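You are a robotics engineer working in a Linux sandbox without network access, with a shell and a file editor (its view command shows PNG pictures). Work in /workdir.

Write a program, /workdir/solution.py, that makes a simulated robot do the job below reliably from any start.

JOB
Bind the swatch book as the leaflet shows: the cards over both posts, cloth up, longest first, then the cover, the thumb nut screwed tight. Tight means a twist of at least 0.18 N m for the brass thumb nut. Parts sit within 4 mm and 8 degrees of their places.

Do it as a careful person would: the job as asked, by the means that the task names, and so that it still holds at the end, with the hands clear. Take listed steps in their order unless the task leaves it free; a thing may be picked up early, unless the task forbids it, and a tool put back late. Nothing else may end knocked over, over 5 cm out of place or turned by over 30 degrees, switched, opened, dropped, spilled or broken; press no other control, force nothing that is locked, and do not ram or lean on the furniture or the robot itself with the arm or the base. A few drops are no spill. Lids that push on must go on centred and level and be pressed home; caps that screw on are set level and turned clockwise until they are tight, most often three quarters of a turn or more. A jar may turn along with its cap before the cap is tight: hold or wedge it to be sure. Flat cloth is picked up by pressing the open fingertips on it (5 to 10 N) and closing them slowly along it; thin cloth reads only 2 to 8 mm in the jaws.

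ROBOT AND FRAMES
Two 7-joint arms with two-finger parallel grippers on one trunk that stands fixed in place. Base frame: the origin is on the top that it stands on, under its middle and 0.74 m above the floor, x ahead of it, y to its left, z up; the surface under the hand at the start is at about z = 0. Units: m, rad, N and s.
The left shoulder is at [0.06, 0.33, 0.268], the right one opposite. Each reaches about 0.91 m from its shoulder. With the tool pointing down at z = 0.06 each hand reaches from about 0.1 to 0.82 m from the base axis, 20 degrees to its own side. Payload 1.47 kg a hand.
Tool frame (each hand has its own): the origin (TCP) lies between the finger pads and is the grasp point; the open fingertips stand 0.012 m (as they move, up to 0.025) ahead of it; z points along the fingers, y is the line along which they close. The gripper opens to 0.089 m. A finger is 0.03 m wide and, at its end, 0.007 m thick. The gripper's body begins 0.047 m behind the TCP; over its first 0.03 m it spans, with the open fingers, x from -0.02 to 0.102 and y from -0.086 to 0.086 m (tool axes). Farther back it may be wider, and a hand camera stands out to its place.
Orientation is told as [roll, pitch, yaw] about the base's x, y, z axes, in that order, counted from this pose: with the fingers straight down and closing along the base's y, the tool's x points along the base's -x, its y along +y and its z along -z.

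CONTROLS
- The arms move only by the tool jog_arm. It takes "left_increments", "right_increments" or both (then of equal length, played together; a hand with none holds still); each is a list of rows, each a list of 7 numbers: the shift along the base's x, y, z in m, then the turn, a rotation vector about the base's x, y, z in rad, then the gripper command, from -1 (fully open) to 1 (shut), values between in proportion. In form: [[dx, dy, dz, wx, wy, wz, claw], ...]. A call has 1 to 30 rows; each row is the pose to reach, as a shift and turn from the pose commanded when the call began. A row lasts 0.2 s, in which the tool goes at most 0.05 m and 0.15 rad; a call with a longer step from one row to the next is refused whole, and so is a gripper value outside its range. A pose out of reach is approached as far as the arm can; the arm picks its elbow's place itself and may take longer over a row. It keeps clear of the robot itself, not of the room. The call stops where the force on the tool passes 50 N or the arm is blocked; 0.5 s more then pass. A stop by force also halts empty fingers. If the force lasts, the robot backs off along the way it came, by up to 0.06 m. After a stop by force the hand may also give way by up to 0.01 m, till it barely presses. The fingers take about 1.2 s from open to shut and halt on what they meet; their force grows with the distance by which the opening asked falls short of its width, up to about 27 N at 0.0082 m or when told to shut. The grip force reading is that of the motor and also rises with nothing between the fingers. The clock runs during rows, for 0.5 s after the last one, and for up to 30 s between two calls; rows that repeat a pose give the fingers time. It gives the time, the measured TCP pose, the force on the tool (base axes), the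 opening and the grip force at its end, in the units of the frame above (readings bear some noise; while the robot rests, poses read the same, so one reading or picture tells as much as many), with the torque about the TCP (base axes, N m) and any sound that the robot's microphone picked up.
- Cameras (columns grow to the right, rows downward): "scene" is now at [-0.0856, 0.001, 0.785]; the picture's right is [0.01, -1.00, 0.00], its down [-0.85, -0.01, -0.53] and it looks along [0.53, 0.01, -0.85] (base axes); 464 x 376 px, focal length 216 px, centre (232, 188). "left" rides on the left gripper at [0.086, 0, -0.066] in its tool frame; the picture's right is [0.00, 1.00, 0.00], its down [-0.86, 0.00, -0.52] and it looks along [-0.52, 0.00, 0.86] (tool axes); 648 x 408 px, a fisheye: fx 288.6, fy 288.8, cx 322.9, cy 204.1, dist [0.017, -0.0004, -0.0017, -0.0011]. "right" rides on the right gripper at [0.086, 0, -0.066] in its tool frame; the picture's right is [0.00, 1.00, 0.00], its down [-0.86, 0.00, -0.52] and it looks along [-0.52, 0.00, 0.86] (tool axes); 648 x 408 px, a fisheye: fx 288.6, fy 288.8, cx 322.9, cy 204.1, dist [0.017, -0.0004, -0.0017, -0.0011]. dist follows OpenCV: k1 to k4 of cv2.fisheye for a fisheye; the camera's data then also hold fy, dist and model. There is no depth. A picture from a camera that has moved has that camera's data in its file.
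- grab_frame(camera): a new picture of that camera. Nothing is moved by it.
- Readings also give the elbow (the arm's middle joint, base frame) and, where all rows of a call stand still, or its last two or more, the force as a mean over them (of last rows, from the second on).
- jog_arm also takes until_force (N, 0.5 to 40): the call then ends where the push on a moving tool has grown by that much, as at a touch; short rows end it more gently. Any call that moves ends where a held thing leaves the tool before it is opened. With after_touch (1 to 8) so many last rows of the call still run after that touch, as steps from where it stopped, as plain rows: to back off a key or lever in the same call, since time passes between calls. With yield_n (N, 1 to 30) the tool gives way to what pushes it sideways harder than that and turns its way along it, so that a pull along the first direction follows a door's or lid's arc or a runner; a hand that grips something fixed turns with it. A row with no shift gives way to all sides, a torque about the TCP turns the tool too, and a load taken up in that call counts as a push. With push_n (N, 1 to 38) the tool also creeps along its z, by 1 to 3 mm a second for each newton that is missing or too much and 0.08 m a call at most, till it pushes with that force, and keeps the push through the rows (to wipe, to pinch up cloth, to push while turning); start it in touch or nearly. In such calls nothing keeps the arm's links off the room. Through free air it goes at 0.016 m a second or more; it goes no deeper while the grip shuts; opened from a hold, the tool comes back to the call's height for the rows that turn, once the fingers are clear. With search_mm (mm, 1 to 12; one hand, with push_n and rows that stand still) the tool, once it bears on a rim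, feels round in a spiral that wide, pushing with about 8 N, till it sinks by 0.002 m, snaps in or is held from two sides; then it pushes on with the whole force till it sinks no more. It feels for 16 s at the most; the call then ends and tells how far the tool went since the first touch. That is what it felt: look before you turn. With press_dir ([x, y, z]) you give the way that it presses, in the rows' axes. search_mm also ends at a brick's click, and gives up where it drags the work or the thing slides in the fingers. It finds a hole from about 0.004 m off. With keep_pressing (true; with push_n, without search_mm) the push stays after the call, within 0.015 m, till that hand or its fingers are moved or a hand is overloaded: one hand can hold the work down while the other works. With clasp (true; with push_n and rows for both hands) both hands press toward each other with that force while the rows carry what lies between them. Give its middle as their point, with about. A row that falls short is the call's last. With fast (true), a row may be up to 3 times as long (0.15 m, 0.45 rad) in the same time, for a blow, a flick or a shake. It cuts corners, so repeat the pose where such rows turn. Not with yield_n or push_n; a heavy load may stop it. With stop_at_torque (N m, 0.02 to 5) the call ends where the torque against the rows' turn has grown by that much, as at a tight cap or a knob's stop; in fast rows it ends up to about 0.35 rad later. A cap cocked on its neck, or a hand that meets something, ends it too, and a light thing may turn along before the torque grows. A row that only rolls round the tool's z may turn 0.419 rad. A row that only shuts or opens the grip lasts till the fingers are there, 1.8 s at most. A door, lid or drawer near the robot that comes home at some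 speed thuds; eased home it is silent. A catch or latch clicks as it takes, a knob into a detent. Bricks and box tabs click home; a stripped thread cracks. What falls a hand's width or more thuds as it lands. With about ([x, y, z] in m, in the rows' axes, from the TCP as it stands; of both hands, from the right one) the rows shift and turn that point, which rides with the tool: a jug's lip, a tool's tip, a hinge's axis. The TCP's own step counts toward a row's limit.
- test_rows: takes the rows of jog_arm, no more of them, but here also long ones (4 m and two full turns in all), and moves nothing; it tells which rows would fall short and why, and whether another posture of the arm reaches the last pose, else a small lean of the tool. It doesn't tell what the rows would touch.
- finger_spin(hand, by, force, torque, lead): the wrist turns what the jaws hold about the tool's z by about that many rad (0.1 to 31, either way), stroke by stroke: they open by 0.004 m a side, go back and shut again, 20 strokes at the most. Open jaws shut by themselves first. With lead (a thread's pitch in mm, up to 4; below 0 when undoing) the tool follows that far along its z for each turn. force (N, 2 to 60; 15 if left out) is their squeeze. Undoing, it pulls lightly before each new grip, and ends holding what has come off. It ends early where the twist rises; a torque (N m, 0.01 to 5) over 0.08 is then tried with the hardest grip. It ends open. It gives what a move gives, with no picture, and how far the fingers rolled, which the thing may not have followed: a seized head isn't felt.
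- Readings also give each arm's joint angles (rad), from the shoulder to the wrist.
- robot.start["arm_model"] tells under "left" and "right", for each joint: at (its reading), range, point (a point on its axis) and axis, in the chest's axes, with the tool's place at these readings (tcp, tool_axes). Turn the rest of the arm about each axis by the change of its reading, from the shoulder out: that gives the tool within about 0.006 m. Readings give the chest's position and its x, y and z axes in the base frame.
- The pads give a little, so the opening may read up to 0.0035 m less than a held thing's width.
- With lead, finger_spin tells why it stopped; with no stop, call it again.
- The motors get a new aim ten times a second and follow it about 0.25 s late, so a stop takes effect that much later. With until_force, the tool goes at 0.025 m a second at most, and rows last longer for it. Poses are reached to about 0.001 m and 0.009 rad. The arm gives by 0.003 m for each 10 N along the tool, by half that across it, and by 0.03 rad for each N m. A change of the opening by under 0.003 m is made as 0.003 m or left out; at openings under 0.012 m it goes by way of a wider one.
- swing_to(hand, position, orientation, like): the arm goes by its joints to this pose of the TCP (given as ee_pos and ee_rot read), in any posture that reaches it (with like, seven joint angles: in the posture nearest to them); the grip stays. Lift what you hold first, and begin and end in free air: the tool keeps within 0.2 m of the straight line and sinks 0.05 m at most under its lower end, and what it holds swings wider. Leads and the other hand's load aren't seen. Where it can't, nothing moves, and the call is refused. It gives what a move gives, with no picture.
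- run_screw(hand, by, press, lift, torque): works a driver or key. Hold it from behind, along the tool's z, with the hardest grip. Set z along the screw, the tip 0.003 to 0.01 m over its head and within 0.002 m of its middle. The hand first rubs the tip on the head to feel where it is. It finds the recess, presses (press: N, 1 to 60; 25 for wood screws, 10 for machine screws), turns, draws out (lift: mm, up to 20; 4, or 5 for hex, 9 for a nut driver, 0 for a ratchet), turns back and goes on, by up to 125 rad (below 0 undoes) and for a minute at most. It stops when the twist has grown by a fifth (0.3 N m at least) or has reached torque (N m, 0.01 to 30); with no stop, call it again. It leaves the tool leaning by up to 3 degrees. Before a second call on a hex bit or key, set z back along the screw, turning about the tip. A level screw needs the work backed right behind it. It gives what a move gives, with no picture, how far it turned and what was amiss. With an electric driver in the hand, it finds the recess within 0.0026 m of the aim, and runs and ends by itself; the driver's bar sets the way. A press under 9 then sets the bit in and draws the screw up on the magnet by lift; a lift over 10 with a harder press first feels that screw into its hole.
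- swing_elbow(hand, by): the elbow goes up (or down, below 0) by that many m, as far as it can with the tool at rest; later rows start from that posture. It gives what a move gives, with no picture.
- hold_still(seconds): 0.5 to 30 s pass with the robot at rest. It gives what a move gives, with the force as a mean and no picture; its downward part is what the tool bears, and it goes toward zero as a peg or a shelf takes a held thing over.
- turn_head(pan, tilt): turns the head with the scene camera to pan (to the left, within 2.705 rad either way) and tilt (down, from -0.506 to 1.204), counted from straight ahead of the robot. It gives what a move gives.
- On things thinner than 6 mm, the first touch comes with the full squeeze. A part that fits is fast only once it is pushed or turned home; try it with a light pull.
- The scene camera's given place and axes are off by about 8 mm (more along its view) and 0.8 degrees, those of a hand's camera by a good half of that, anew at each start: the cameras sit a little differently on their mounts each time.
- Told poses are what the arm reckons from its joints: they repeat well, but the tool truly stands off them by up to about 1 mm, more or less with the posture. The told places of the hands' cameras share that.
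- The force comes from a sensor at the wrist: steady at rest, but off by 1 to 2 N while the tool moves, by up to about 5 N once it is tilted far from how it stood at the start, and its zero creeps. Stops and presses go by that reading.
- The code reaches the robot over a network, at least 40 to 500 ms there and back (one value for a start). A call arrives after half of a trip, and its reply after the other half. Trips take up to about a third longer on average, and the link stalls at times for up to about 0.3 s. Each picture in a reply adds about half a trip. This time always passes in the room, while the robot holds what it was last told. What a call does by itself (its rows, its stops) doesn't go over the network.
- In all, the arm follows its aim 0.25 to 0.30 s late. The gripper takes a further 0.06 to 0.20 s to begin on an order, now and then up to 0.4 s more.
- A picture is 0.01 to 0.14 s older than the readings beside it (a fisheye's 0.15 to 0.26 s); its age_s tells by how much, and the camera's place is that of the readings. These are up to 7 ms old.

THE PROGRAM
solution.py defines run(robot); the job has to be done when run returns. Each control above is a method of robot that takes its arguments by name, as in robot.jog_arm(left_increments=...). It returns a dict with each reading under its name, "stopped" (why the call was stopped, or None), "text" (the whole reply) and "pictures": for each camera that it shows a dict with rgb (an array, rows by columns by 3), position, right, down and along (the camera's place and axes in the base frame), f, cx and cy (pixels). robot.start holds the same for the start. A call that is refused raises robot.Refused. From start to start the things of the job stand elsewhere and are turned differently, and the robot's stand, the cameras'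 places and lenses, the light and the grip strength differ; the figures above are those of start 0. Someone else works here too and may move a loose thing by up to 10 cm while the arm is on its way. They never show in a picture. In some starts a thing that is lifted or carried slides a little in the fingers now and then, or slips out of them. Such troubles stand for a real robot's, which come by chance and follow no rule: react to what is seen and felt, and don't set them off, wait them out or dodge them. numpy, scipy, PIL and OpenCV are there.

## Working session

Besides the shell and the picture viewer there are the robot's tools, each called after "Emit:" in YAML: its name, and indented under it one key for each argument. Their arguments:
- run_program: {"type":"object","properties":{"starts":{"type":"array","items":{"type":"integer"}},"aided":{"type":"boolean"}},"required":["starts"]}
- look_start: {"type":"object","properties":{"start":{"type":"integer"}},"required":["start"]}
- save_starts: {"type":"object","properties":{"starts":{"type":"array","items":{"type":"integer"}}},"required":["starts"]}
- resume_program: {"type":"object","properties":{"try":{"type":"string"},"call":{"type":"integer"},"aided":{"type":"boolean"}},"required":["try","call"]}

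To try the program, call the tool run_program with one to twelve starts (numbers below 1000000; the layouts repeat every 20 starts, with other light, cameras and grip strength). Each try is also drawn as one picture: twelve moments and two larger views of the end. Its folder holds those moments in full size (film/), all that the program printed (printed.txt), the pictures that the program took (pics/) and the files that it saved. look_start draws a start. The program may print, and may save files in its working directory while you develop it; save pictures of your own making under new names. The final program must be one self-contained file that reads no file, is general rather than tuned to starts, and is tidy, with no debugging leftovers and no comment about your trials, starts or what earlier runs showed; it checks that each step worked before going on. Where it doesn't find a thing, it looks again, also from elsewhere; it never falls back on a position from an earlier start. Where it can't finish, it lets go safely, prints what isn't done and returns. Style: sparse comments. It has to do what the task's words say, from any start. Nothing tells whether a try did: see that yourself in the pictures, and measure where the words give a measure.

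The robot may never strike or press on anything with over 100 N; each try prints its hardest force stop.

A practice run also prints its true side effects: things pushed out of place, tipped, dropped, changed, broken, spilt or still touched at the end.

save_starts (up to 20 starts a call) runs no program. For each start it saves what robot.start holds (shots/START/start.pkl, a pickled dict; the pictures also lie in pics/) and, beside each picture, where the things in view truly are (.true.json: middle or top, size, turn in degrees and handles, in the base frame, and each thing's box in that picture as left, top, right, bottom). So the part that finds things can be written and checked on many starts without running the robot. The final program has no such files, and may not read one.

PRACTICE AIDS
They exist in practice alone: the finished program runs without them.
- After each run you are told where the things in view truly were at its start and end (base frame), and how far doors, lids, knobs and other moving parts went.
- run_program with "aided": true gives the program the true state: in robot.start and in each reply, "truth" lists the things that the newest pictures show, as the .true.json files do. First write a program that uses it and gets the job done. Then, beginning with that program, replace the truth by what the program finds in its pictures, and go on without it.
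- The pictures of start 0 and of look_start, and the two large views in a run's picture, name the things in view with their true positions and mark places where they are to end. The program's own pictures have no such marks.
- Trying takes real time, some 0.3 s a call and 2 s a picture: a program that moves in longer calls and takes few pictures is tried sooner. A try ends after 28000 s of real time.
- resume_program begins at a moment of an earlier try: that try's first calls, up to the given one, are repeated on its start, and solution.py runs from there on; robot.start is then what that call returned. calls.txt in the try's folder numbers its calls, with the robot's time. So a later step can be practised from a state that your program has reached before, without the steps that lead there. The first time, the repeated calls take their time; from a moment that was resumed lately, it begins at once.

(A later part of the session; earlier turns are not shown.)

View /workdir/runs/031_start134/film.png

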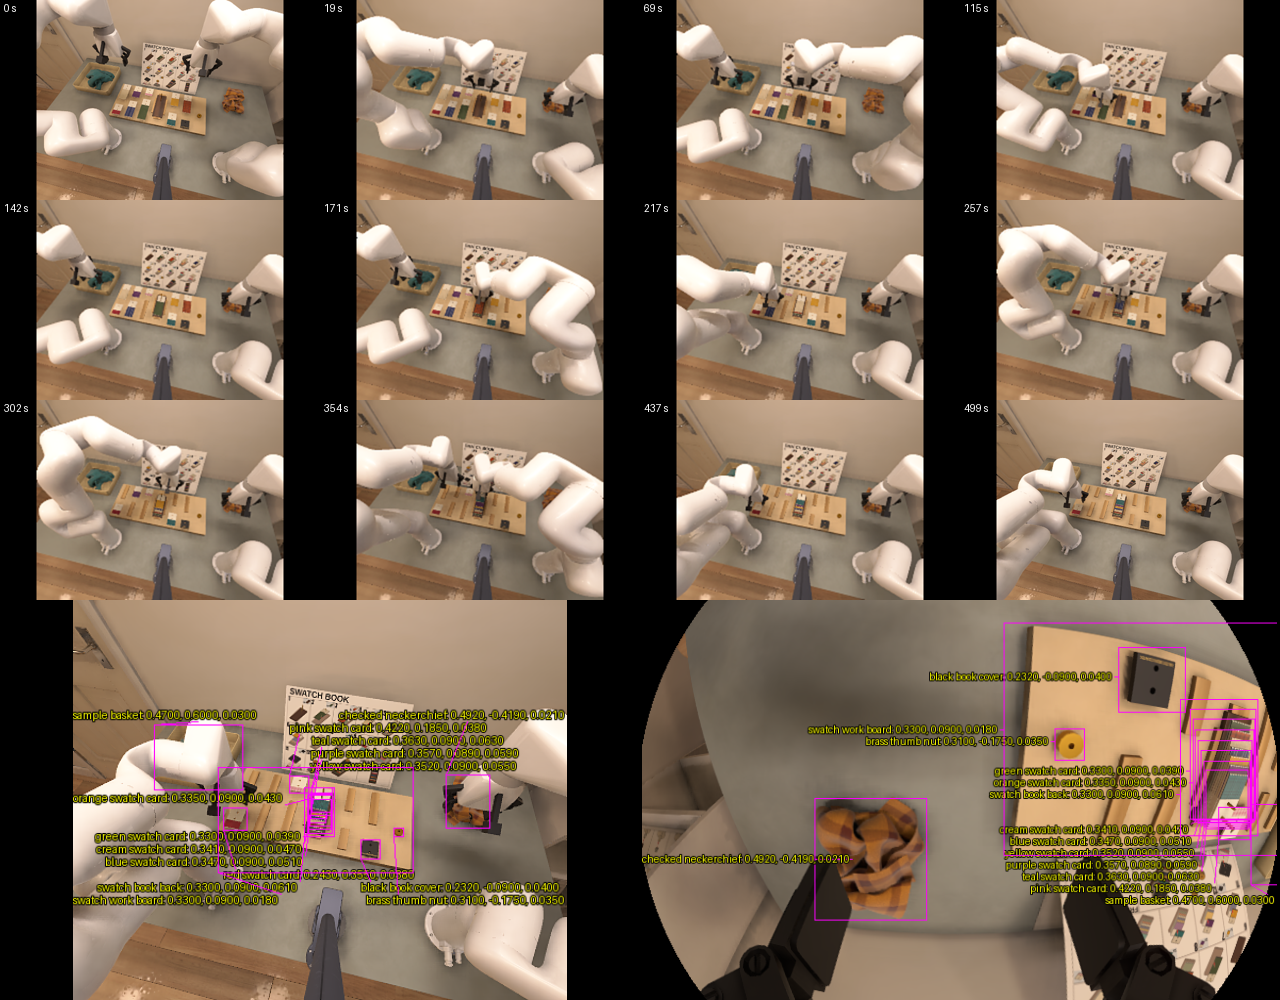

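```bash
cd /workdir && cat src/d_job.py
```

```text
class Job:
    def __init__(self, robot):
        self.robot = robot
        self.arms = [Arm(robot, side) for side in ("left", "right")]
        self.board, self.book, self.parts = None, None, []
        self.active = self.inspector = None

    def run(self):
        for arm in self.arms:
            arm.rise(0.28)
            arm.unwind()
        self.find_book()
        for arm in self.arms:
            self.park(arm)
        self.take_stock([view for arm in self.arms for view in self.calibrate(arm)])
        for part in self.parts:
            self.add(part)
            print(f"{part.name} is on")

    # Moving about

    def over_board(self, x, y, z):
        return Pose.flat([*self.board((x, y, 0))[:2], z])

    def park(self, arm):
        arm.travel(self.over_board(-0.09, 0.38 * arm.sign, 0.24), FULL_OPENING)

    def arm_for(self, point):
        """The arm on that side of the book, with the other one out of its way."""
        beside = point[1] - self.board.p[1]
        if self.active and beside * self.active.sign > -0.03:
            return self.active
        return self.use(self.arms[int(beside < 0)])

    def use(self, arm):
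        if self.active not in (None, arm):
            self.park(self.active)
        self.active = arm
        return arm

    def look_from(self, arm, pose, spin=None):
        arm.travel(pose, FULL_OPENING, spin)
        return arm.look()

    # Finding things

    def find_book(self):
        def views():
            for arm in self.arms:
                yield arm.view(self.robot.start["pictures"][arm.side])
            for x in (0.38, 0.28, 0.46):
                for arm in self.arms:
                    for y in (0.04, 0.3):
                        yield self.look_from(arm, Pose((x, y * arm.sign, 0.32)))

        for view in views():
            for pose in Book.find(view):
                self.board, self.book = pose, Book(pose)
                return
        raise Unfinished("the book's back was not found")

    def calibrate(self, arm):
        """Looks over this arm's half of the board and finds from that how its camera truly sits."""
        self.use(arm)
        views = []
        for rise in (0, 0.04):
            views += [self.look_from(arm, self.over_board(x, 0.17 * arm.sign, 0.26 + rise)) for x in (-0.1, -0.01)]
            for spin in np.linspace(0, 3.1, 4) * arm.sign:
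                turned = self.over_board(-0.03, 0, 0.2 + rise) * Pose.flat((0, 0, 0), spin)
                views.append(self.look_from(arm, turned, spin))
            mount = calibrate(views)
            if mount is None:
                continue
            guesses = [self.book.pose] + [pose for view in views for pose in Book.find(view)]
            pose, support = max((fit(views[-4:], Book.rim, guess, RESTING) for guess in guesses), key=lambda f: f[1])
            if support > 0.4:
                arm.mount = mount
                self.board = self.book.pose = pose
                return views
        raise Unfinished(f"the {arm.side} camera could not be calibrated")

    def search_views(self, centre):
        """New pictures from ever more places around centre, then over the whole board."""
        spots = [centre + (x, y, 0) for x, y in ((-0.01, 0), (-0.1, 0), (0.04, 0.08), (0.04, -0.08))]
        spots += [self.board((x, y, 0)) for y in (0.3, 0.1, -0.1, -0.3) for x in (-0.02, -0.16)]
        for spot in spots:
            x = min(spot[0], self.board.p[0] + 0.06)
            yield self.look_from(self.arm_for(spot), Pose((max(x, 0.22), spot[1], 0.24)))

    def sightings(self, find, view, near):
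        """Those before the leaflet, whose pictures show the parts as well; the nearest first."""
        poses = [pose for pose in find(view) if self.board.inverse()(pose.p)[0] < LEAFLET_FOOT + 0.01]
        return sorted(poses, key=lambda pose: np.linalg.norm(pose.p - near.p))

    def take_stock(self, views):
        seen = {kind: [] for kind in (Card, Cover, Nut)}

        def note(view):
            for kind, sightings in seen.items():
                for pose in self.sightings(kind.find, view, self.board):
                    steep = unit(view.at - pose.p)[2]
                    if steep > 0.75 and (kind is not Cover or Cover.face_at(view, pose) == UP):
                        sightings.append((steep, view, pose))

        for view in views:
            note(view)
        more = self.search_views(self.book.pose.p)
        while True:
            cards = sort_cards(seen[Card])
            if len(cards) == CARD_COUNT and seen[Cover] and seen[Nut]:
                break
            view = next(more, None)
            if view is None:
                raise Unfinished(f"only {len(cards)} cards, {len(seen[Cover]) and 1} cover "
                                 f"and {len(seen[Nut]) and 1} nut were found")
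            note(view)
        cover, nut = (max(seen[kind], key=lambda s: s[0])[2] for kind in (Cover, Nut))
        self.parts = cards + [Cover("the cover", cover), Nut("the thumb nut", nut)]

    def others(self, part):
        return [other for other in self.parts if other is not part and other not in self.book.stack]

    def spot(self, view, part, faces=(UP, DOWN)):
        """Updates where and how part lies if the picture shows it, maybe only between its neighbours."""
        def candidates():
            for seen in (view, view.without([other.border(0.002) for other in self.others(part)])):
                pose, support = settled(seen, part.outline, part.pose)
                if support > 0.85 and np.linalg.norm(pose.p - part.pose.p) < 0.008:
                    yield seen, pose
                for pose in self.sightings(part.find, seen, part.pose):
                    yield seen, pose

        for seen, pose in candidates():
            if (face := part.face_at(seen, pose)) in faces:
                part.pose, part.face = pose, face
                return True
        return False

    def spot_askew(self, view, part):
        found = self.sightings(Nut.find_askew, view, part.pose) if isinstance(part, Nut) else []
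        if found:
            part.pose, part.face = found[0], ASKEW
        return bool(found)

    def search(self, part):
        if not any(self.spot(view, part) or self.spot_askew(view, part) for view in self.search_views(part.pose.p)):
            raise Unfinished(f"{part.name} was not found")
        part.searched = True

    def look_at_book(self, arm):
        return [self.look_from(arm, self.book.pose * Pose((0.025, y * arm.sign, CARRY_HEIGHT - BOOK_TOP)))
                for y in (-0.04, 0.04)]

    def measure_posts(self, arm, views):
        """Measures the posts with the arm that is to work on them. False if they aren't where they were."""
        level = Pose.flat([*self.book.pose.p[:2], BOOK_TOP], self.book.pose.yaw)
        spread = np.array([0.005, 0.005, 1e-5, 1e-4, 1e-4, 0.01])
        pose, support = fit(views, self.book.posts, level, spread, (7, 4, 3, 2, 2))
        if support < 0.6:
            for shift in patch(-0.016, 0.016, -0.008, 0.008, cell=0.004).reshape(-1, 3):
                other = fit(views, self.book.posts, level * Pose(shift), spread)
                if other[1] > max(support, 0.62):
                    pose, support = other
        if support > 0.5:
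            self.book.pose, self.inspector = pose, arm
        return support > 0.5

    def find_book_again(self):
        top = self.book.stack[-1] if self.book.stack else None
        for view in self.search_views(self.book.pose.p):
            found = [p for p in type(top).find(view) if top.face_at(view, p) == UP] if top else Book.find(view)
            if found and abs(wrap(found[0].yaw - self.book.pose.yaw)) < 1:
                self.book.pose = Pose.flat([*found[0].p[:2], BOOK_TOP], found[0].yaw)
                return

    # Taking and carrying

    @staticmethod
    def tops(points, parts):
        """The height of the highest of these parts at each point."""
        heights = [np.zeros(points.shape[:-1])]
        for part in parts:
            local = part.pose.inverse()(points)
            heights.append(part.pose(local * [1, 1, 0])[..., 2] * within(local, part.extent))
        return np.max(heights, 0)

    def floor(self, points, part):
        """The height of the highest known thing at each point, part itself aside."""
        on_board, on_book = self.board.inverse()(points), self.book.pose.inverse()(points)
        heights = [BOARD_TOP * within(on_board, BOARD_EXTENT), BOOK_TOP * within(on_board, Book.extent, FENCE_WIDTH),
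                   (BOOK_TOP + POST_HEIGHT) * within(on_book, (0.003, PIN - 0.003, 0.003)),
                   LEAFLET_SLOPE * (on_board[..., 0] - LEAFLET_FOOT),
                   self.tops(points, self.others(part) + self.book.stack)]
        for other in self.parts:
            front, rear, _ = other.extent
            if not isinstance(other, Nut):
                riser = front - RISER_INSET, rear + RISER_INSET, RISER_WIDTH / 2
                heights.append(RISER_TOP * within(other.home.inverse()(points), riser))
        return np.max(heights, 0)

    def plan_grip(self, part, pose):
        """For part at pose: the middle of the grip on its top, the opening before, and how deep the tips have room."""
        if isinstance(part, Nut):
            wanted = part.thick - (0.002 if part.face == UP else 0.008)
            places = [pose * Pose.flat((0, 0, 0), yaw - pose.yaw) * Pose(x * X)
                      for x in (0, -0.003, 0.003, -0.006, 0.006) for yaw in np.arange(-5, 7) * np.pi / 6]
            costs = [0.0003 * abs(place.yaw) + 0.2 * np.linalg.norm(place.p - pose.p) for place in places]
        else:
            wanted = part.thick + np.clip(PIN_HEIGHT - self.book.height - 0.006, 0, 0.007)
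            front, rear, _ = part.extent
            best = part.grip_at if part.face == UP else rear + 0.01
            along = np.r_[best, np.arange(front, rear, -0.004)]
            places, costs = [pose * Pose(x * X) for x in along], list(0.02 * np.abs(along - best))
        if isinstance(part, Cover):
            places += [way * Pose(part.grip_at * X) for way in Cover.ways(pose)[1::2]]
            costs += [0.001 + 0.0001 * abs(place.yaw) for place in places[-2:]]
        plans, half = [], part.width / 2
        for gap in (0.009, 0.003):
            feet = footprint(half + 0.001, half + gap + 0.008, isinstance(part, Nut))
            for place, cost in zip(places, costs):
                top = place.leaning_at_most(0.3)
                room = np.min(top(feet)[..., 2] - self.floor(top(feet), part))
                depth = min(wanted, room - 0.0015)
                plans.append((min(room, 0.0035) + 0.1 * depth + 0.05 * gap - cost, top, part.width + 2 * gap, depth))
        return max(plans, key=lambda plan: plan[0])[1:]

    def approach(self, arm, part):
        """Brings the hand over part, looking at it twice on the way. False if it isn't where it was."""
        for close in (False, True):
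            planned = part.pose
            top, opening, _ = self.plan_grip(part, planned)
            if not close:
                arm.travel(Pose.flat([*top.p[:2], max(CARRY_HEIGHT, top.p[2] + 0.07)], top.yaw), opening)
            elif arm.move(top * Pose((tip_reach(part.width) + 0.02) * Z), opening, rest=2):
                return False
            view, known = arm.look(), close or part.searched
            part.searched = False
            if not (self.spot(view, part) or known and fit([view], part.outline, planned, FREE)[1] > 0.7):
                arm.rise()
                if not self.spot_askew(view, part):
                    self.search(part)
                return False
            if not close and np.linalg.norm(part.pose.p - part.home.p) > 0.01:
                for other in self.others(part):
                    if abs(other.pose.p[1] - part.pose.p[1]) < 0.13:
                        self.spot(view, other, [other.face])
            levers = [1, 1, 1, 0.03, 0.03, 0 if isinstance(part, Nut) else 0.05]
            if np.linalg.norm(planned.step_to(part.pose) * levers) > 0.015:
                return False
        return True

    def pick(self, arm, part):
        """Takes part by its long edges. False if it isn't in the fingers afterwards."""
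        if not self.approach(arm, part):
            return False
        top, opening, depth = self.plan_grip(part, part.pose)
        if depth < -0.002 and part.pose.tilt < 0.05 and self.drag_clear(arm, part):
            return False
        reach = tip_reach(part.width)
        advance = reach - tip_reach(opening)
        by_touch = depth < 0.005 or part.pose.tilt > 0.05 or part.missed
        goal = top * Pose((reach - max(depth, 0.005) - 0.015 * part.missed) * Z)
        arm.move(top * Pose((reach + 0.01) * Z), opening, until_force=4)
        if arm.move(goal * Pose(-advance * by_touch * Z), step=0.004, until_force=4):
            arm.move(arm.aim * Pose((advance + 0.0003) * Z))
        elif by_touch:
            arm.move(goal)
        deep = arm.pose.inverse()(top.p)[2] + reach > 0.0005 or part.pose.tilt > 0.05
        part.missed = not (deep and arm.grip(part))
        if part.missed:
            arm.let_go(opening)
            return False
        arm.take(part, part.pose)
        return self.check_hold(arm)

    def drag_clear(self, arm, part):
        """Slides a part that leaves the fingers no room along its length, to where it does. False if it can't."""
        middle = part.pose * Pose(np.mean(part.extent[:2]) * X)
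        for shift in sorted(np.arange(-0.16, 0.16, 0.01), key=abs):
            on_board = within(self.board.inverse()(middle([0 * X, shift * X])), BOARD_EXTENT, -0.012).all()
            if on_board and self.plan_grip(part, part.pose * Pose(shift * X))[2] > 0:
                arm.move(middle * Pose((tip_reach(0) + 0.025) * Z), until_force=4)
                arm.move(opening=0, rest=1)
                arm.move(middle * Pose((tip_reach(0) - 0.004) * Z), step=0.004, until_force=3)
                shift += 0.005 * np.sign(shift)
                arm.move(arm.aim * Pose(shift * X), step=0.008, push_n=4)
                part.pose = part.pose * Pose(shift * X)
                arm.rise()
                return True
        return False

    def lift(self, arm):
        """Raises the held part, first drawing it out from under any that overhangs it."""
        under = arm.part.underside()
        if (self.tops(under, self.others(arm.part)) > under[..., 2] + arm.part.thick + 0.003).any():
            rise = (RISER_TOP + 0.002 - under[..., 2].min()) * Z
            shifts = [rise + far * turn(way * Z) @ X
                      for far in np.arange(0.005, 0.08, 0.005) for way in np.arange(8) * np.pi / 4]
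            for shift in shifts:
                if (self.floor(under + shift, arm.part) < (under + shift)[..., 2]).all():
                    arm.move(arm.aim.shifted(rise), step=0.004)
                    arm.move(arm.aim.shifted(1.1 * (shift - rise)), step=0.008, until_force=4)
                    break
< truncated lines 304-349 >
...under), self.others(part)).max() > rest.p[2] - part.thick
            return np.linalg.norm(rest.p - arm.pose.p) + blocked - (rest.p[1] - self.board.p[1]) * arm.sign

        return min(rests, key=cost)

    def put_back(self, arm):
        """Lays the held part down where it can be taken anew; one that hangs askew is drawn level as it lands."""
        part, rest = arm.part, self.free_rest(arm)
        held = arm.held.leaning_at_most(0.25)
        goal = rest * held.inverse()
        droop = max(np.arcsin(np.clip(arm.held.R[2, 0], -1, 1)) - 0.25, 0)
        lever = -arm.held(part.extent[1] * X)[0] / np.cos(droop + 0.25) if droop else 0

        def way_down(angle):
            return goal.shifted(rest.R @ [-1.2 * lever * (1 - np.cos(angle)), 0, lever * np.sin(angle)])

        over = way_down(droop).shifted(0.015 * Z)
        arm.travel(Pose([*over.p[:2], max(CARRY_HEIGHT, over.p[2], arm.aim.p[2])], goal.R))
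        if arm.holding():
            arm.move(over, step=0.02)
        for angle in np.append(np.arange(droop, 0, -0.3), 0):
            lower = way_down(angle).shifted(-0.002 * Z)
            if not arm.holding() or arm.move(lower, step=0.004, until_force=4 + 6 * droop):
                break
        part.pose = rest if arm.holding() else arm.pose * arm.held
        arm.let_go(part.width + 0.012)
        arm.rise()

    def pick_askew(self, arm, nut):
        """Takes the nut across its rim, if possible with its top toward the hand's camera."""
        views = [self.look_from(arm, Pose(nut.pose.p + (0, y, 0.12))) for y in (-0.05, 0.05)]
        pose, support = Nut.fit_askew(views, [nut.pose.p])
        pose = pose if support > 0.7 else nut.pose
        opening, reach, axis = nut.width + 0.016, tip_reach(nut.width), pose.R[:, 2]
        feet, plans = footprint(NUT_RADIUS + 0.001, opening / 2 + 0.007, True), []
        for off, x in itertools.product(np.arange(24) * np.pi / 12, np.arange(-0.008, 0.009, 0.002)):
            place = Pose.flat(pose.p, np.arctan2(-axis[1], -axis[0]) + off) * Pose(x * X)
            depth = min(np.min(place(feet)[:, 2] - self.floor(place(feet), nut)) - 0.002, 0.007)
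            crooked = np.hypot(*axis[:2]) * abs(np.sin(off)) + 0.2 * (abs(axis[2]) < 0.6 and np.cos(off) < 0)
            plans.append((min(depth, 0.003) - 0.01 * crooked - 0.0003 * abs(place.yaw) - 0.2 * abs(x), place, depth))
        for _, place, depth in sorted(plans, key=lambda plan: -plan[0])[:8]:
            if arm.travel(place.shifted(0.1 * Z), opening):
                arm.move(place.shifted((reach + 0.025) * Z), step=0.02, until_force=4)
                if arm.move(place.shifted((reach - max(depth, 0.004)) * Z), step=0.004, until_force=4):
                    arm.move(arm.aim.shifted(0.002 * Z))
                if arm.grip(nut):
                    arm.part, arm.held = nut, arm.pose.inverse() * pose
                    return True
                arm.let_go(opening)
                arm.rise()
                break
        return False

    def lay_flat(self, arm, nut):
        """Moves a nut that lies askew to bare board; one that stood on its rim is let go tipped past its balance."""
        if self.pick_askew(arm, nut):
            nut.pose, on_rim = self.free_rest(arm), abs(arm.held.R[2, 2]) < 0.6
            goal = Pose(nut.pose.p, turn(0.8 * on_rim * Y)) * Pose(-arm.held.p)
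            arm.rise(step=0.02)
            arm.travel(goal.shifted(0.1 * Z))
            if arm.holding():
                arm.move(goal.shifted(0.015 * Z), step=0.02)
                arm.move(goal.shifted(-0.016 * Z), step=0.004, until_force=4)
            arm.let_go(nut.width + 0.018)
            arm.rise()
        nut.pose, nut.face = Pose(nut.pose.p), UP

    def turn_over(self, giver):
        """Passes a part that was taken face down to the other hand, which takes it from the other side.
        Returns the arm that has it then."""
        part, taker = giver.part, self.arms[giver.sign > 0]
        meeting = Pose((0.46, self.board.p[1], 0.3))
        for arm, apart in ((giver, 0.02), (taker, 0.1)):
            arm.travel(meeting.shifted(0.2 * arm.sign * Y))
            arm.move(meeting * Pose(apart * arm.sign * Y, turn(-arm.sign * np.pi / 2 * X)), rest=2)
        passed = False
        if self.check_hold(giver) and giver.seen:
            upright = part.pose * Pose(-part.thick * Z, turn(np.pi * X))
            x, _, z = upright.inverse()(giver.pose(-tip_reach(part.width) * Z))
            if isinstance(part, Nut):
                tips = (z + 0.0015) * Z
            else:
                tips = (x + 0.034 * np.sign(np.mean(part.extent[:2]) - x)) * X - (part.thick + 0.005) * Z
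            goal = upright * Pose(tips + tip_reach(part.width) * Z)
            taker.move(goal * Pose(0.03 * Z), part.width + 0.018, rest=2)
            if taker.is_at(goal * Pose(0.03 * Z)):
                taker.move(goal, step=0.004, until_force=4)
                passed = taker.is_at(goal, 0.003) and taker.grip(part)
        if passed:
            taker.take(part, upright)
            part.face = UP
        holder, other = (taker, giver) if passed else (giver, taker)
        other.let_go(part.width + 0.018)
        other.move(other.aim * Pose(0.08 * Z))
        self.park(other)
        self.active = holder
        holder.move(meeting.shifted(0.1 * holder.sign * Y))
        holder.move(holder.aim.shifted(-0.13 * Z))
        return holder

    # Putting together

    def add(self, part):
        for attempt in range(16):
            arm = self.arm_for(part.pose.p)
            if part.face == ASKEW:
                self.lay_flat(arm, part)
            if self.inspector is not arm and not self.measure_posts(arm, self.look_at_book(arm)):
                if not within(self.book.pose.inverse()(part.pose.p), Book.extent, 0.03):
                    self.find_book_again()
                    self.measure_posts(self.use(arm), self.look_at_book(arm))
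            if not self.pick(arm, part):
                continue
            self.lift(arm)
            if not self.check_hold(arm):
                continue
            ready = self.inspector is arm and self.well_held(arm, 0.07, 0.007)
            if part.face == DOWN and abs(arm.held.yaw) < 0.5:
                arm = self.turn_over(arm)
            elif part.face == UP and (ready or attempt > 8):
                self.thread(arm)
                if not arm.part and (self.screw if isinstance(part, Nut) else self.check_seated)(arm, part):
                    return
                self.inspector = None
            if arm.part and self.check_hold(arm):
                self.put_back(arm)
        raise Unfinished(f"{part.name} would not go on")

    def thread(self, arm):
        """Lowers the held part over the posts and lets it go there. It stays in the hand if it won't go on."""
        part = arm.part

        def above(clearance):
            return self.book.pose * Pose((POST_HEIGHT + part.thick + clearance) * Z)

        for _ in range(3):
            arm.travel(above(0.025) * arm.held.inverse())
            if not self.check_hold(arm) or not self.well_held(arm, 0.22, 0.002):
                return
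            arm.move(above(0.018) * arm.held.inverse(), until_force=4)
            for clearance in (0.013, 0.009, 0.006, 0.003):
                miss = (above(clearance).p - (arm.pose * arm.held).p) * [0.6, 0.6, 0]
                goal = above(clearance) * arm.held.inverse()
                if not arm.holding() or arm.move(Pose([*(arm.aim.p + miss)[:2], goal.p[2]], goal.R), until_force=4):
                    break
            down = self.lower(arm)
            if not self.check_hold(arm):
                return
            if down and self.is_down(arm):
                arm.let_go(part.width + 0.012)
                arm.rise()
                return
            arm.rise(step=0.01)
            if not self.check_hold(arm):
                return

    def is_down(self, arm):
        part = arm.part
        x, y, z = self.book.pose.inverse()((arm.pose * arm.held).p)
        if isinstance(part, Nut):
            return np.hypot(x, y) < 0.004 and z - part.thick < POST_HEIGHT - 0.004
        tips = arm.pose(np.array([[-0.015, 0, -tip_reach(part.width)], [0.015, 0, -tip_reach(part.width)]]))
        lowest = min(self.book.pose.inverse()(tips)[:, 2].min(), z - part.thick)
        return np.hypot(x, y) < 0.004 and lowest < self.book.height + 0.003

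    def lower(self, arm):
        """Goes down till the part is well over the posts, feeling for the holes where it bears on a tip."""
        part, free = arm.part, arm.read("force")[2]
        for _ in range(4):
            if not arm.holding():
                return False
            drop = (arm.pose * arm.held).p[2] - self.book.seat(part).p[2] + 0.002
            arm.move(arm.aim.shifted(-drop * Z), step=0.004, until_force=4)
            if self.is_down(arm):
                return True
            if arm.holding():
                arm.move(Pose([*arm.aim.p[:2], arm.pose.p[2] - 0.002], arm.aim.R), rest=2)
            if arm.holding() and arm.read("force")[2] - free > 3 and not self.is_down(arm):
                arm.move(rest=1, push_n=5, search_mm=3)
        return False

    def on_top(self, views, part):
        """Where part is if it is over both posts: its offset from its seat."""
        seat = self.book.seat(part)
        fits = []
        for height in (0, 0.004, 0.008, 0.013, 0.019, 0.026, 0.034):
            fits.append(fit(views, part.outline, seat * Pose(height * Z), FREE))
            if fits[-1][1] > 0.75:
                break
        pose, support = max(fits, key=lambda f: f[1])
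        offset = seat.step_to(pose)
        there = support > 0.5 and np.linalg.norm(offset[:2]) < 0.003 and offset[2] > -part.thick / 2 - 0.003
        part.pose = pose if there else part.pose
        return offset if there and any(part.face_at(view, pose) == UP for view in views) else None

    def check_seated(self, arm, part):
        for _ in range(3):
            views = self.look_at_book(arm)
            offset = self.on_top(views, part)
            if offset is None or abs(offset[5]) > 0.06:
                return False
            if offset[2] < 0.002 and np.linalg.norm(offset[3:5]) < 0.04:
                self.book.put_on(part)
                self.inspector = None
                self.measure_posts(arm, views)
                return True
            self.press_home(arm, part)
        return False

    def press_home(self, arm, part):
        """Pushes a part that hangs on the posts down, a fingertip on either side of them."""
        goal = self.book.seat(part) * Pose((PIN / 2, 0, tip_reach(0.028) - 0.002))
        if arm.travel(Pose([*goal.p[:2], CARRY_HEIGHT], goal.R), 0.028):
            arm.move(goal, step=0.004, until_force=6)
        arm.rise()

    def screw(self, arm, nut):
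        """Turns the nut tight, stroke by stroke. False if it isn't on the post."""
        offset = self.on_top(self.look_at_book(arm), nut)
        if offset is None:
            return False
        first, last = (0.1, -2.9) if arm.sign < 0 else (2.9, -0.1)
        height = min(offset[2], POST_HEIGHT - THREAD_LEAD_IN - self.book.height)
        opening, torques = nut.width + 0.014, [0, 0, 0]

        def hand(spin):
            lift = max(height, 0) + 0.003 + tip_reach(nut.width)
            return self.book.pose * Pose.flat((self.book.height + lift) * Z, spin - self.book.pose.yaw)

        arm.travel(Pose([*hand(first).p[:2], CARRY_HEIGHT], hand(first).R), opening, first)
        for _ in range(22):
            arm.move(hand(first), step=0.01, rest=1)
            zero = arm.twist
            if not arm.grip(nut):
                break
            height -= (first - last) * THREAD_PITCH / (2 * np.pi)
            if arm.move(hand(last), stop_at_torque=0.1) or arm.twist - zero > 0.1:
                torques.append(self.tighten(arm, zero))
            arm.let_go(opening)
            if torques[-1] >= TIGHT or min(torques[-3:]) > SNUG:
                break
        arm.let_go(opening)
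        torque = max(torques)
        if SNUG < torque < TIGHT and arm.spin_to_torque(TIGHT + 0.03, THREAD_PITCH):
            torque = TIGHT + 0.03
        arm.rise()
        offset = self.on_top(self.look_at_book(arm), nut)
        if offset is None:
            return False
        if torque < TIGHT_ENOUGH or offset[2] > 0.002:
            raise Unfinished(f"the thumb nut is not tight ({torque:.2f} N m, {offset[2] * 1000:.0f} mm over the cover)")
        self.book.put_on(nut)
        print(f"the thumb nut is tightened with {torque:.2f} N m")
        return True

    @staticmethod
    def tighten(arm, zero):
        """Turns on in small steps till the twist is enough or the fingers slip; returns the twist reached twice."""
        torques = [0, arm.twist - zero]
        while sorted(torques)[-2] < TIGHT and len(torques) < 14 and np.argmax(torques) > len(torques) - 6:
            arm.move(Pose(arm.aim.p, turn(-0.1 * Z) @ arm.aim.R), rest=1)
            torques.append(arm.twist - zero)
        return sorted(torques)[-2]

    def finish(self):
        """Leaves the hands empty and clear."""
        for arm in self.arms:
            if arm.holding():
                self.put_back(arm)
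            elif arm.claw > 0.9:
                arm.let_go(WIDTH + 0.012)
            arm.rise()
            if self.book:
                self.park(arm)


def sort_cards(sightings):
    """The different cards among (steepness, view, pose), longest first; where pictures disagree, most are right."""
    groups = []
    for _, view, pose in sorted(sightings, key=lambda s: -s[0]):
        group = next((g for g in groups if np.linalg.norm((g[0][1](PIN / 2 * X) - pose(PIN / 2 * X))[:2]) < 0.03), None)
        if group is None:
            groups.append(group := [])
        group.append((view, pose))
    cards = []
    for group in sorted(groups, key=len, reverse=True):
        ways = [[(view, pose) for view, pose in group if way * pose.R[:, 0] @ group[0][1].R[:, 0] > 0]
                for way in (1, -1)]
        agreed = max(ways, key=len)
        lengths = [length for view, pose in agreed if (length := Card.measure(view, pose))]
        cloths = [cloth for view, pose in agreed if (cloth := Card.cloth_colour(view, pose)) is not None]
        if lengths and cloths and all(abs(np.median(lengths) - card.length) > 0.005 for card in cards):
            cards.append(Card(agreed[0][1], np.median(lengths), np.median(cloths, 0)))
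    cards = sorted(cards[:CARD_COUNT], key=lambda card: -card.length)
    for card in cards:
        card.rivals = cards
    return cards


def run(robot):
    job = Job(robot)
    try:
        job.run()
    except Exception as trouble:
        left = [part.name for part in job.parts if part not in job.book.stack] or ["the whole job"]
        print(f"Stopped: {trouble}. Not done: {', '.join(left)}.")
    try:
        job.finish()
    except robot.Refused as trouble:
        print(f"The hands could not be cleared: {trouble}")
```

```bash
cd /workdir && cat src/c_arm.py && sed -n 300,352p src/d_job.py && cat runs/031_start134/pics/301_left.json && cat t33.py
```

```text
class Unfinished(Exception):
    pass


def tip_reach(opening):
    """How far the fingertips stand ahead of the TCP."""
    return np.interp(opening, [0.028, 0.042, 0.052, 0.056, 0.066, 0.089],
                     [0.0245, 0.0237, 0.0224, 0.0218, 0.0198, 0.012])


def footprint(inner, outer, body=False):
    """Points under the fingertips, that far to either side; with body also under the gripper, as far above them."""
    tips = [patch(-0.016, 0.016, y, y + outer - inner) for y in (inner, -outer)]
    under_body = [patch(-0.102, 0.02, -0.086, 0.086, 0.068, 0.005)] * body
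    return np.vstack([points.reshape(-1, 3) for points in tips + under_body])


def camera_pose(picture):
    return Pose(picture["position"], np.array([picture[k] for k in ("right", "down", "along")]).T)


class Arm:
    """One arm. Its hand's pose is level, x away from its camera, when the fingers point straight down."""

    def __init__(self, robot, side):
        self.robot, self.side, self.reply = robot, side, robot.start
        self.sign = 1 if side == "left" else -1  # its own side, and the way in which its wrist has room
        self.aim, self.spin, self.claw = self.pose, self.pose.yaw, -1.0
        self.camera = self.pose.inverse() * camera_pose(robot.start["pictures"][side])
        self.mount = np.zeros(6)
        self.part = self.held = None
        self.seen = False

    def read(self, name):
        return np.array(self.reply[f"{self.side}_{name}"], float)

    @property
    def pose(self):
        return Pose(self.read("ee_pos"), Rotation.from_euler("xyz", self.read("ee_rot")).as_matrix())

    @property
    def opening(self):
        return float(self.read("opening"))

    @property
    def twist(self):
        return self.read("wrist_torque")[2]

    def view(self, picture):
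        return View(picture, camera_pose(picture) * self.camera.inverse(), self.opening, self.mount)

    def look(self):
        return self.view(self.robot.grab_frame(camera=self.side)["pictures"][self.side])

    def move(self, goal=None, opening=None, step=0.04, rest=0, **options):
        """One straight move from the pose last commanded; returns why it was stopped, if it was."""
        start, goal = self.aim, goal or self.aim
        if opening is not None:
            self.claw = float(np.clip(1 - 2 * opening / FULL_OPENING, -1, 1))
        whole = np.r_[goal.p - start.p, Rotation.from_matrix(goal.R @ start.R.T).as_rotvec()]
        count = np.ceil(max(np.linalg.norm(whole[:3]) / step, np.linalg.norm(whole[3:]) / 0.14))
        count = int(np.clip(count, 1, 30 - rest))
        rows = [[*(whole * min(k / count, 1)).tolist(), self.claw] for k in range(1, count + rest + 1)]
        self.reply = self.robot.jog_arm(**{f"{self.side}_increments": rows}, **options)
        stopped = self.reply["stopped"]
        self.spin += wrap(self.pose.yaw - self.spin)
        self.aim = goal
        if stopped and "line" in stopped:
            way = unit(whole[:3])
            self.aim = Pose(start.p + way * ((self.pose.p - start.p) @ way), goal.R)
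        elif stopped or "push_n" in options or "short" in self.reply["text"] or not self.is_at(goal, 0.008):
            self.aim = self.pose
        return stopped

    def is_at(self, pose, tolerance=0.005):
        miss = self.pose.step_to(pose)
        return np.linalg.norm(miss[:3]) < tolerance and np.linalg.norm(miss[3:]) < 10 * tolerance

    def unwind(self):
        """Swings an arm whose joints stand far from the working posture into it, so that the wrist has room."""
        for y, z in ((0.2, 0.33), (0.27, 0.33), (0.15, 0.4)):
            if np.abs(self.read("joint angles") - WORK_POSTURE).max() > 1.5:
                with contextlib.suppress(self.robot.Refused):
                    self.reply = self.robot.swing_to(hand=self.side, position=[0.36, y * self.sign, z],
                                                     orientation=[0, 0, 0], like=WORK_POSTURE)
                self.aim, self.spin = self.pose, self.pose.yaw

    def spin_to_torque(self, torque, pitch):
        """Turns the nut between the fingers clockwise with the hardest grip. True if the twist rose to torque."""
        self.reply = self.robot.finger_spin(hand=self.side, by=2, force=30, torque=torque, lead=1000 * pitch)
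        self.aim = self.pose
        self.spin += wrap(self.pose.yaw - self.spin)
        return "rose to the torque" in self.reply["text"]

    def rise(self, height=CARRY_HEIGHT, **options):
        if self.aim.p[2] < height - 0.003:
            return self.move(Pose([*self.aim.p[:2], height], self.aim.R), **options)

    def travel(self, goal, opening=None, spin=None):
        """Goes to goal over the top of everything, the wrist turning the way that it can. True if it got there."""
        if self.rise(min(goal.p[2], CARRY_HEIGHT)):
            return False
        ways = [goal.yaw] if spin is None else [spin]
        if spin is None and goal.yaw * self.sign < -0.1:
            ways = [way for way in (goal.yaw, goal.yaw + 2 * np.pi * self.sign) if way * self.sign > -1.5]
        for way in ways:
            start, turned = self.aim, way - self.spin
            legs = int(abs(turned) // 2.5) + 1
            for share in np.arange(1, legs + 1) / legs:
                leg = Pose(start.p + share * (goal.p - start.p), turn((share - 1) * turned * Z) @ goal.R)
                if self.move(leg, opening, rest=2 * (share == 1)):
                    return False
            if self.is_at(goal):
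                return True
        return False

    def grip(self, part):
        self.move(opening=0, rest=2)
        return -0.004 < self.opening - part.width < 0.003

    def take(self, part, pose):
        """Notes that the fingers have shut on part at pose, which centres it and sets it square to them."""
        held = self.pose.inverse() * pose
        askew = wrap(4 * held.yaw) / 4 if isinstance(part, Cover) else held.yaw
        square = turn(-askew * Z) @ held.R
        self.part, self.held = part, Pose([held.p[0], -square[1, 0] * np.mean(part.extent[:2]), held.p[2]], square)

    def holding(self):
        return self.part is not None and self.opening > self.part.width - 0.005

    def let_go(self, opening):
        self.part = self.held = None
        for _ in range(3):
            self.move(opening=opening, rest=1)
            if self.opening > opening - 0.003:
                break
                if (self.floor(under + shift, arm.part) < (under + shift)[..., 2]).all():
                    arm.move(arm.aim.shifted(rise), step=0.004)
                    arm.move(arm.aim.shifted(1.1 * (shift - rise)), step=0.008, until_force=4)
                    break
        arm.rise(step=0.02, rest=2)

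    def check_hold(self, arm):
        """Measures how the part sits in the fingers. False, with the fingers open again, if it is gone."""
        part = arm.part
        part.pose = arm.pose * arm.held
        if not arm.holding():
            arm.let_go(part.width + 0.018)
            return False
        view = arm.look()
        spread = np.array([0.002, 0.0005, 0.004, 0.01, 0.2, 0.005])

        def attempt(drop, pitch):
            pivot = (arm.held.p[2] - part.thick / 2) * Z
            guess = Pose(pivot - drop * Z, turn(-pitch * Y)) * Pose(-pivot) * arm.held
            return fit([view], part.outline, view.hand * guess, spread, (4, 3, 2, 2), masked=False)

        pose, support = attempt(0, 0)
        for enough, pitches in ((0.75, (-0.1, 0, 0.07, 0.14, 0.22, 0.3)), (0.65, np.arange(0.4, 1.7, 0.12))):
            if support < enough:
                tries = [attempt(drop, pitch) for drop in (-0.003, 0, 0.003, 0.006, 0.009) for pitch in pitches]
                pose, support = max([(pose, support + 0.04)] + tries, key=lambda f: f[1])
        arm.seen = support > 0.55
        if arm.seen:
            arm.held, part.pose = view.hand.inverse() * pose, pose
        return True

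    @staticmethod
    def well_held(arm, tilt, overlap):
        top = arm.held(arm.part.grip_at * X)
        square = arm.seen and arm.held.tilt < tilt and abs(arm.held.yaw) < 0.5
        return square and abs(top[0]) < 0.012 and top[2] + tip_reach(arm.part.width) > overlap

    def free_rest(self, arm):
        """The nearest free place that the held part or an earlier one came from; for the nut, bare board."""
        part = arm.part
        if isinstance(part, Nut):
            points = self.board(patch(-0.2, 0.08, 0.06, 0.32, cell=0.004) * [1, arm.sign, 1])
            bare = np.pad(self.floor(points, part) == BOARD_TOP, 1).astype(np.uint8)
            room = cv2.distanceTransform(bare, cv2.DIST_L2, 3)[1:-1, 1:-1]
            return Pose([*points.reshape(-1, 3)[room.argmax(), :2], BOARD_TOP + part.thick])
        rests = [part.home] + [other.home.shifted((part.thick - other.thick) * Z) for other in self.book.stack]
        under = part.pose.inverse()(part.underside())

        def cost(rest):
            blocked = self.tops(rest(under), self.others(part)).max() > rest.p[2] - part.thick
            return np.linalg.norm(rest.p - arm.pose.p) + blocked - (rest.p[1] - self.board.p[1]) * arm.sign

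        return min(rests, key=cost)
{"position": [0.2144, 0.286, 0.2067], "right": [-0.0505, 0.9975, 0.0492], "down": [0.861, 0.0185, 0.5082], "along": [0.5061, 0.068, -0.8598], "f": 288.6, "cx": 322.9, "cy": 204.1, "fy": 288.8, "dist": [0.017, -0.0004, -0.0017, -0.0011], "model": "fisheye", "age_s": 0.24}from t30 import *
P=pics('028_start94'); print(len(P)); 
sel=[j for j in P if int(j['file'][:3])>=int(sys.argv[1])][:int(sys.argv[2])]
ims=[]
for j in sel:
    im=Image.fromarray(j['rgb']).crop((74,0,574,408)); ImageDraw.Draw(im).text((5,5),j['file']+' '+str((mk(j).hand.p*1000).round()),fill=(255,255,0)); ims.append(im.resize((400,326)))
sheet(ims,nc=4)
```

```bash
cd /workdir && cat src/z_dev.py && cat build.sh && cat t30.py t34.py && cat dv.py
```

```text
import pickle as _pk, sys as _sys, time as _time
_LOG=[]; _OUT=[]; _T={}; _ST={'t':0,'n':0}
np.set_printoptions(precision=2,suppress=True,linewidth=250)
def _who():
    f=_sys._getframe(2); n=[]
    while f and len(n)<3:
        if f.f_code.co_name not in('move','w','look','<listcomp>','<genexpr>','look_from'): n.append(f.f_code.co_name)
        f=f.f_back
    return '<'.join(n)
def _P(p): return None if p is None else '%s|%s'%(p.p*1000,np.degrees(Rotation.from_matrix(p.R).as_rotvec()))
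def _fmt(r):
    if isinstance(r,Pose): return _P(r)
    if isinstance(r,np.ndarray) and r.shape==(6,): return str(r*[1000,1000,1000,57.3,57.3,57.3])
    if isinstance(r,(tuple,list)): return '('+', '.join(_fmt(x) for x in r)+')'
    if isinstance(r,(float,np.floating)): return '%.4f'%r
    return '' if isinstance(r,(View,Arm)) else str(r)
class _Robot:
    def __init__(s,r): s._r=r; s.start=r.start; s.Refused=r.Refused
    def __getattr__(s,name):
        def w(**kw):
            r=getattr(s._r,name)(**kw); _ST['n']+=1; _ST['t']=r.get('time_s',_ST['t'])
            for t in r.get('truth',[]): _T[t['name']]=t
            if name=='jog_arm':
                sd='left' if 'left_increments' in kw else 'right'
                _LOG.append('%d %.1f %s %s %s rot%s F%s T%s op%.1f %s %s'%(_ST['n'],r['time_s'],_who(),sd[0],np.array(r[sd+'_ee_pos'])*1000,r[sd+'_ee_rot'],r[sd+'_force'],r[sd+'_wrist_torque'],r[sd+'_opening']*1000,[k for k in kw if 'incr' not in k],(str(r['stopped'])[:70] if r['stopped'] else '')+r['text'].split('head pan')[1][22:].replace('\n',' / ')[:130]))
            return r
        return w
_look=Arm.look
def _look2(s):
    v=_look(s); _OUT.append(dict(n=_ST['n'],tag=_who(),side=s.side,pic=v.picture,hand=(v.hand.p,v.hand.R),opening=s.opening,mount=s.mount.copy(),held=s.held and (s.held.p,s.held.R),part=s.part and s.part.name,truth=dict(_T)))
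    _LOG.append('%d   pic %d %s drift %s'%(_ST['n'],len(_OUT)-1,_who(),(v.hand.p-s.pose.p)*1000)); return v
Arm.look=_look2
_fit=fit
def fit(*a,**k):
    r=_fit(*a,**k); _ST['sup']=r[1]; _ST['best']=max(_ST.get('best',0),r[1]); _ST['fits']=_ST.get('fits',0)+1; return r
def _trace(name,extra):
    f=getattr(Job,name)
    def w(s,*a,**k):
        _ST['best']=0; _ST['fits']=0; r=f(s,*a,**k)
        _LOG.append('%d ## %s -> %s %s (best %.2f of %d)'%(_ST['n'],name,_fmt(r),extra(s,*a),_ST['best'],_ST['fits'])); return r
    setattr(Job,name,w)
_trace('measure_posts',lambda s,a,v:a.side+' '+_P(s.book.pose)+' sup %.2f'%_ST['sup'])
_trace('calibrate',lambda s,a:_fmt(a.mount)+_P(s.book.pose))
_trace('take_stock',lambda s,v:'\n'+'\n'.join('   %s %s'%(p.name,_P(p.pose)) for p in s.parts))
_trace('spot',lambda s,v,p,*f:p.name+' face %d '%p.face+_P(p.pose))
_trace('check_hold',lambda s,a:_P(a.held))
_trace('on_top',lambda s,v,p:p.name)
_trace('lower',lambda s,a:_P(a.held and s.book.pose.inverse()*a.pose*a.held))
for _n in('pick','put_back','press_home','search','drag_clear','turn_over','find_book_again','add','pick_askew','lay_flat'): _trace(_n,lambda *a:'')
_fa=Nut.fit_askew.__func__
def _fa2(c,v,m):
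    r=_fa(c,v,m); _LOG.append('%d ## fit_askew %d views %s axis %s sup %.2f'%(_ST['n'],len(v),r[0].p*1000,r[0].R[:,2],r[1])); return r
Nut.fit_askew=classmethod(_fa2)
_run=run
def run(robot):
    try: _run(_Robot(robot))
    finally:
        open('log.txt','w').write('\n'.join(_LOG)+'\n'); _pk.dump(_OUT,open('out.pkl','wb'))
#!/bin/bash
# usage: build.sh [dev] [extra files]
cd /workdir
python3 - "$@" <<'P'
import sys,glob
fs=sorted(glob.glob('src/[a-y]_*.py'))+(['src/z_dev.py']+sys.argv[2:] if sys.argv[1:] else [])
open('solution.py','w').write('\n\n\n'.join(open(f).read().strip('\n') for f in fs)+'\n')
P
python3 -c "import solution"
from dv import *
import json,os
def pics(run):
    out=[]
    for f in sorted(glob.glob(f'runs/{run}/pics/*.png')):
        if 'scene' in f: continue
        j=json.load(open(f[:-4]+'.json')); j['rgb']=np.array(Image.open(f).convert('RGB')); j['file']=os.path.basename(f)
        out.append(j)
    return out
def mk(j,mount=np.zeros(6),op=0.089): return View(j,camera_pose(j)*TOLD.inverse(),op,mount)
if __name__=='__main__':
  ims=[]
  for run in sys.argv[1:]:
    P=pics(run)[:24]
    for j in P[:2]: print(j['file'],[P_(p) for p in Book.find(mk(j))])
    vl=[mk(j) for j in P[2:8]]; vr=[mk(j) for j in P[8:14]]
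    book=next(p for j in P[:2] for p in Book.find(mk(j)))
    for vs in (vl,vr):
        m=calibrate(vs); book,s=fit(vs[-4:],Book.rim,book,RESTING,(12,8,4,2)); print(m*[1e3,1e3,1e3,57.3,57.3,57.3],P_(book),s)
        if vs is vl: ml=m
    v=[mk(j,ml) for j in P[14:16]]; B=Book(book)
    level=Pose.flat([*book.p[:2],BOOK_TOP],book.yaw)
    p,s=fit(v,B.posts,level,np.array([0.005,0.005,1e-5,1e-4,1e-4,0.01]),(7,4,3,2,2)); print([j['file'] for j in P[14:16]],P_(p),s,[P_(x.hand) for x in v])
    pickle.dump((ml,m,book.p,book.R),open(f'v/{run}.pkl','wb'))
    for x in v:
        im=draw(x,[(B.posts(level.inverse()(x.at)),level),(Book.rim(Z),level)],3); u=x.project(level.p)*3
        ims.append(im.crop((u[0]-300,u[1]-350,u[0]+300,u[1]+250)))
  sheet(ims)
from t30 import *
def setup(run,n=14):
    P=pics(run); k=next(i for i in range(1,9) if Book.find(mk(P[i])) or Book.find(mk(P[0]))); vl=[mk(j) for j in P[k+1:] if 'left' in j['file']][:6]; vr=[mk(j) for j in P[k+1:] if 'right' in j['file']][:6]
    book=next(p for j in P[:14] for p in Book.find(mk(j))); M={}
    for sd,vs in (('left',vl),('right',vr)):
        M[sd]=calibrate(vs); g=[book]+[p for v in vs for p in Book.find(v)]
        book=max((fit(vs[-4:],Book.rim,x,RESTING) for x in g),key=lambda f:f[1])[0]
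    return P,M,book
def cached(run):
    f=f'v/c_{run}.pkl'
    if not os.path.exists(f):
        P,M,b=setup(run); pickle.dump((M,b.p,b.R),open(f,'wb'))
    M,p,R=pickle.load(open(f,'rb')); return pics(run),M,Pose(p,R)
def vw(j,M,op=0.089): return mk(j,M['left' if 'left' in j['file'] else 'right'],op)
if __name__=='__main__':
    P,M,book=cached(sys.argv[1]); S=[]
    for j in P[2:14]:
        v=vw(j,M)
        for p in Card.find(v):
            st=unit(v.at-p.p)[2]
            if st>0.75 and book.inverse()(p.p)[0]<0.104: S.append((round(p.p[1],2),round(p.p[0],2),j['file'],P_(p),round(st,2),Card.measure(v,p)))
    for s in sorted(S): print(s[2:])
import sys,pickle,time,glob,importlib,numpy as np
from PIL import Image, ImageDraw
src=''.join(open(f).read()+'\n\n' for f in sorted(glob.glob('/workdir/src/[a-y]_*.py')))
exec(compile(src,'sol','exec'),globals())
np.set_printoptions(precision=2,suppress=True,linewidth=200)
_a=np.arcsin(0.5166); TOLD=Pose([-0.0865,0,0.066],np.array([[0,1,0],[np.cos(_a),0,np.sin(_a)],[np.sin(_a),0,-np.cos(_a)]]).T)
def load(run): return pickle.load(open('/workdir/runs/%s/out.pkl'%run,'rb'))
def hand_of(e):
    p=e['pic']; return Pose(p['position'],np.array([p['right'],p['down'],p['along']]).T)*TOLD.inverse()
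def view_of(e,mount=np.zeros(6)): return View(e['pic'],hand_of(e),e['last'][e['side']+'_opening'],mount)
def true_pose(t):
    yaw=np.radians(t['yaw']+90); c=np.array(t['centre'],float); n=t['name']
    if 'nut' in n: return Pose.flat([*c[:2],t['foot_top_z'][1]],0)
    if 'back' in n: return Pose.flat([c[0]+0.06*np.cos(yaw),c[1]+0.06*np.sin(yaw),0.037],yaw)
    P=Pose.flat(c,yaw); return Pose.flat(P([t['size'][1]/2-0.016,0,t['size'][2]/2]),yaw)
def draw(view,items,scale=2,mask=False):
    a=view.picture['rgb'].copy()
    if mask: a[view.clear==0,2]=160
    im=Image.fromarray(a).resize((648*scale,408*scale),Image.BICUBIC); d=ImageDraw.Draw(im)
    for o,p in items:
        for u,v in (view.project(p(o[:,:3]))+0.5)*scale: d.ellipse([u-1,v-1,u+1,v+1],fill=(0,255,0))
    return im
def sheet(ims,out='v/m.png',nc=2):
    w,h=ims[0].size; M=Image.new('RGB',(w*nc,h*((len(ims)+nc-1)//nc)))
    for i,im in enumerate(ims): M.paste(im,(i%nc*w,i//nc*h))
    M.save(out)
def V(e): return View(e['pic'],Pose(*e['hand']),e['opening'],e['mount'])
def P_(p): return '%s|%s'%(p.p*1000,np.degrees(Rotation.from_matrix(p.R).as_rotvec()))
def calib_views(d):
    m={e['side']:e['mount'] for e in d}
    return [View(e['pic'],Pose(*e['hand']),e['opening'],m[e['side']]) for e in d if 'calibrate' in e['tag']]
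class FakeJob(Job):
    def __init__(s,d):
        t=next(e['truth']['swatch book back'] for e in d if 'swatch book back' in e['truth']); s.board=true_pose(t); s.book=Book(s.board); s.parts=[]
    def search_views(s,c): return iter([])
```

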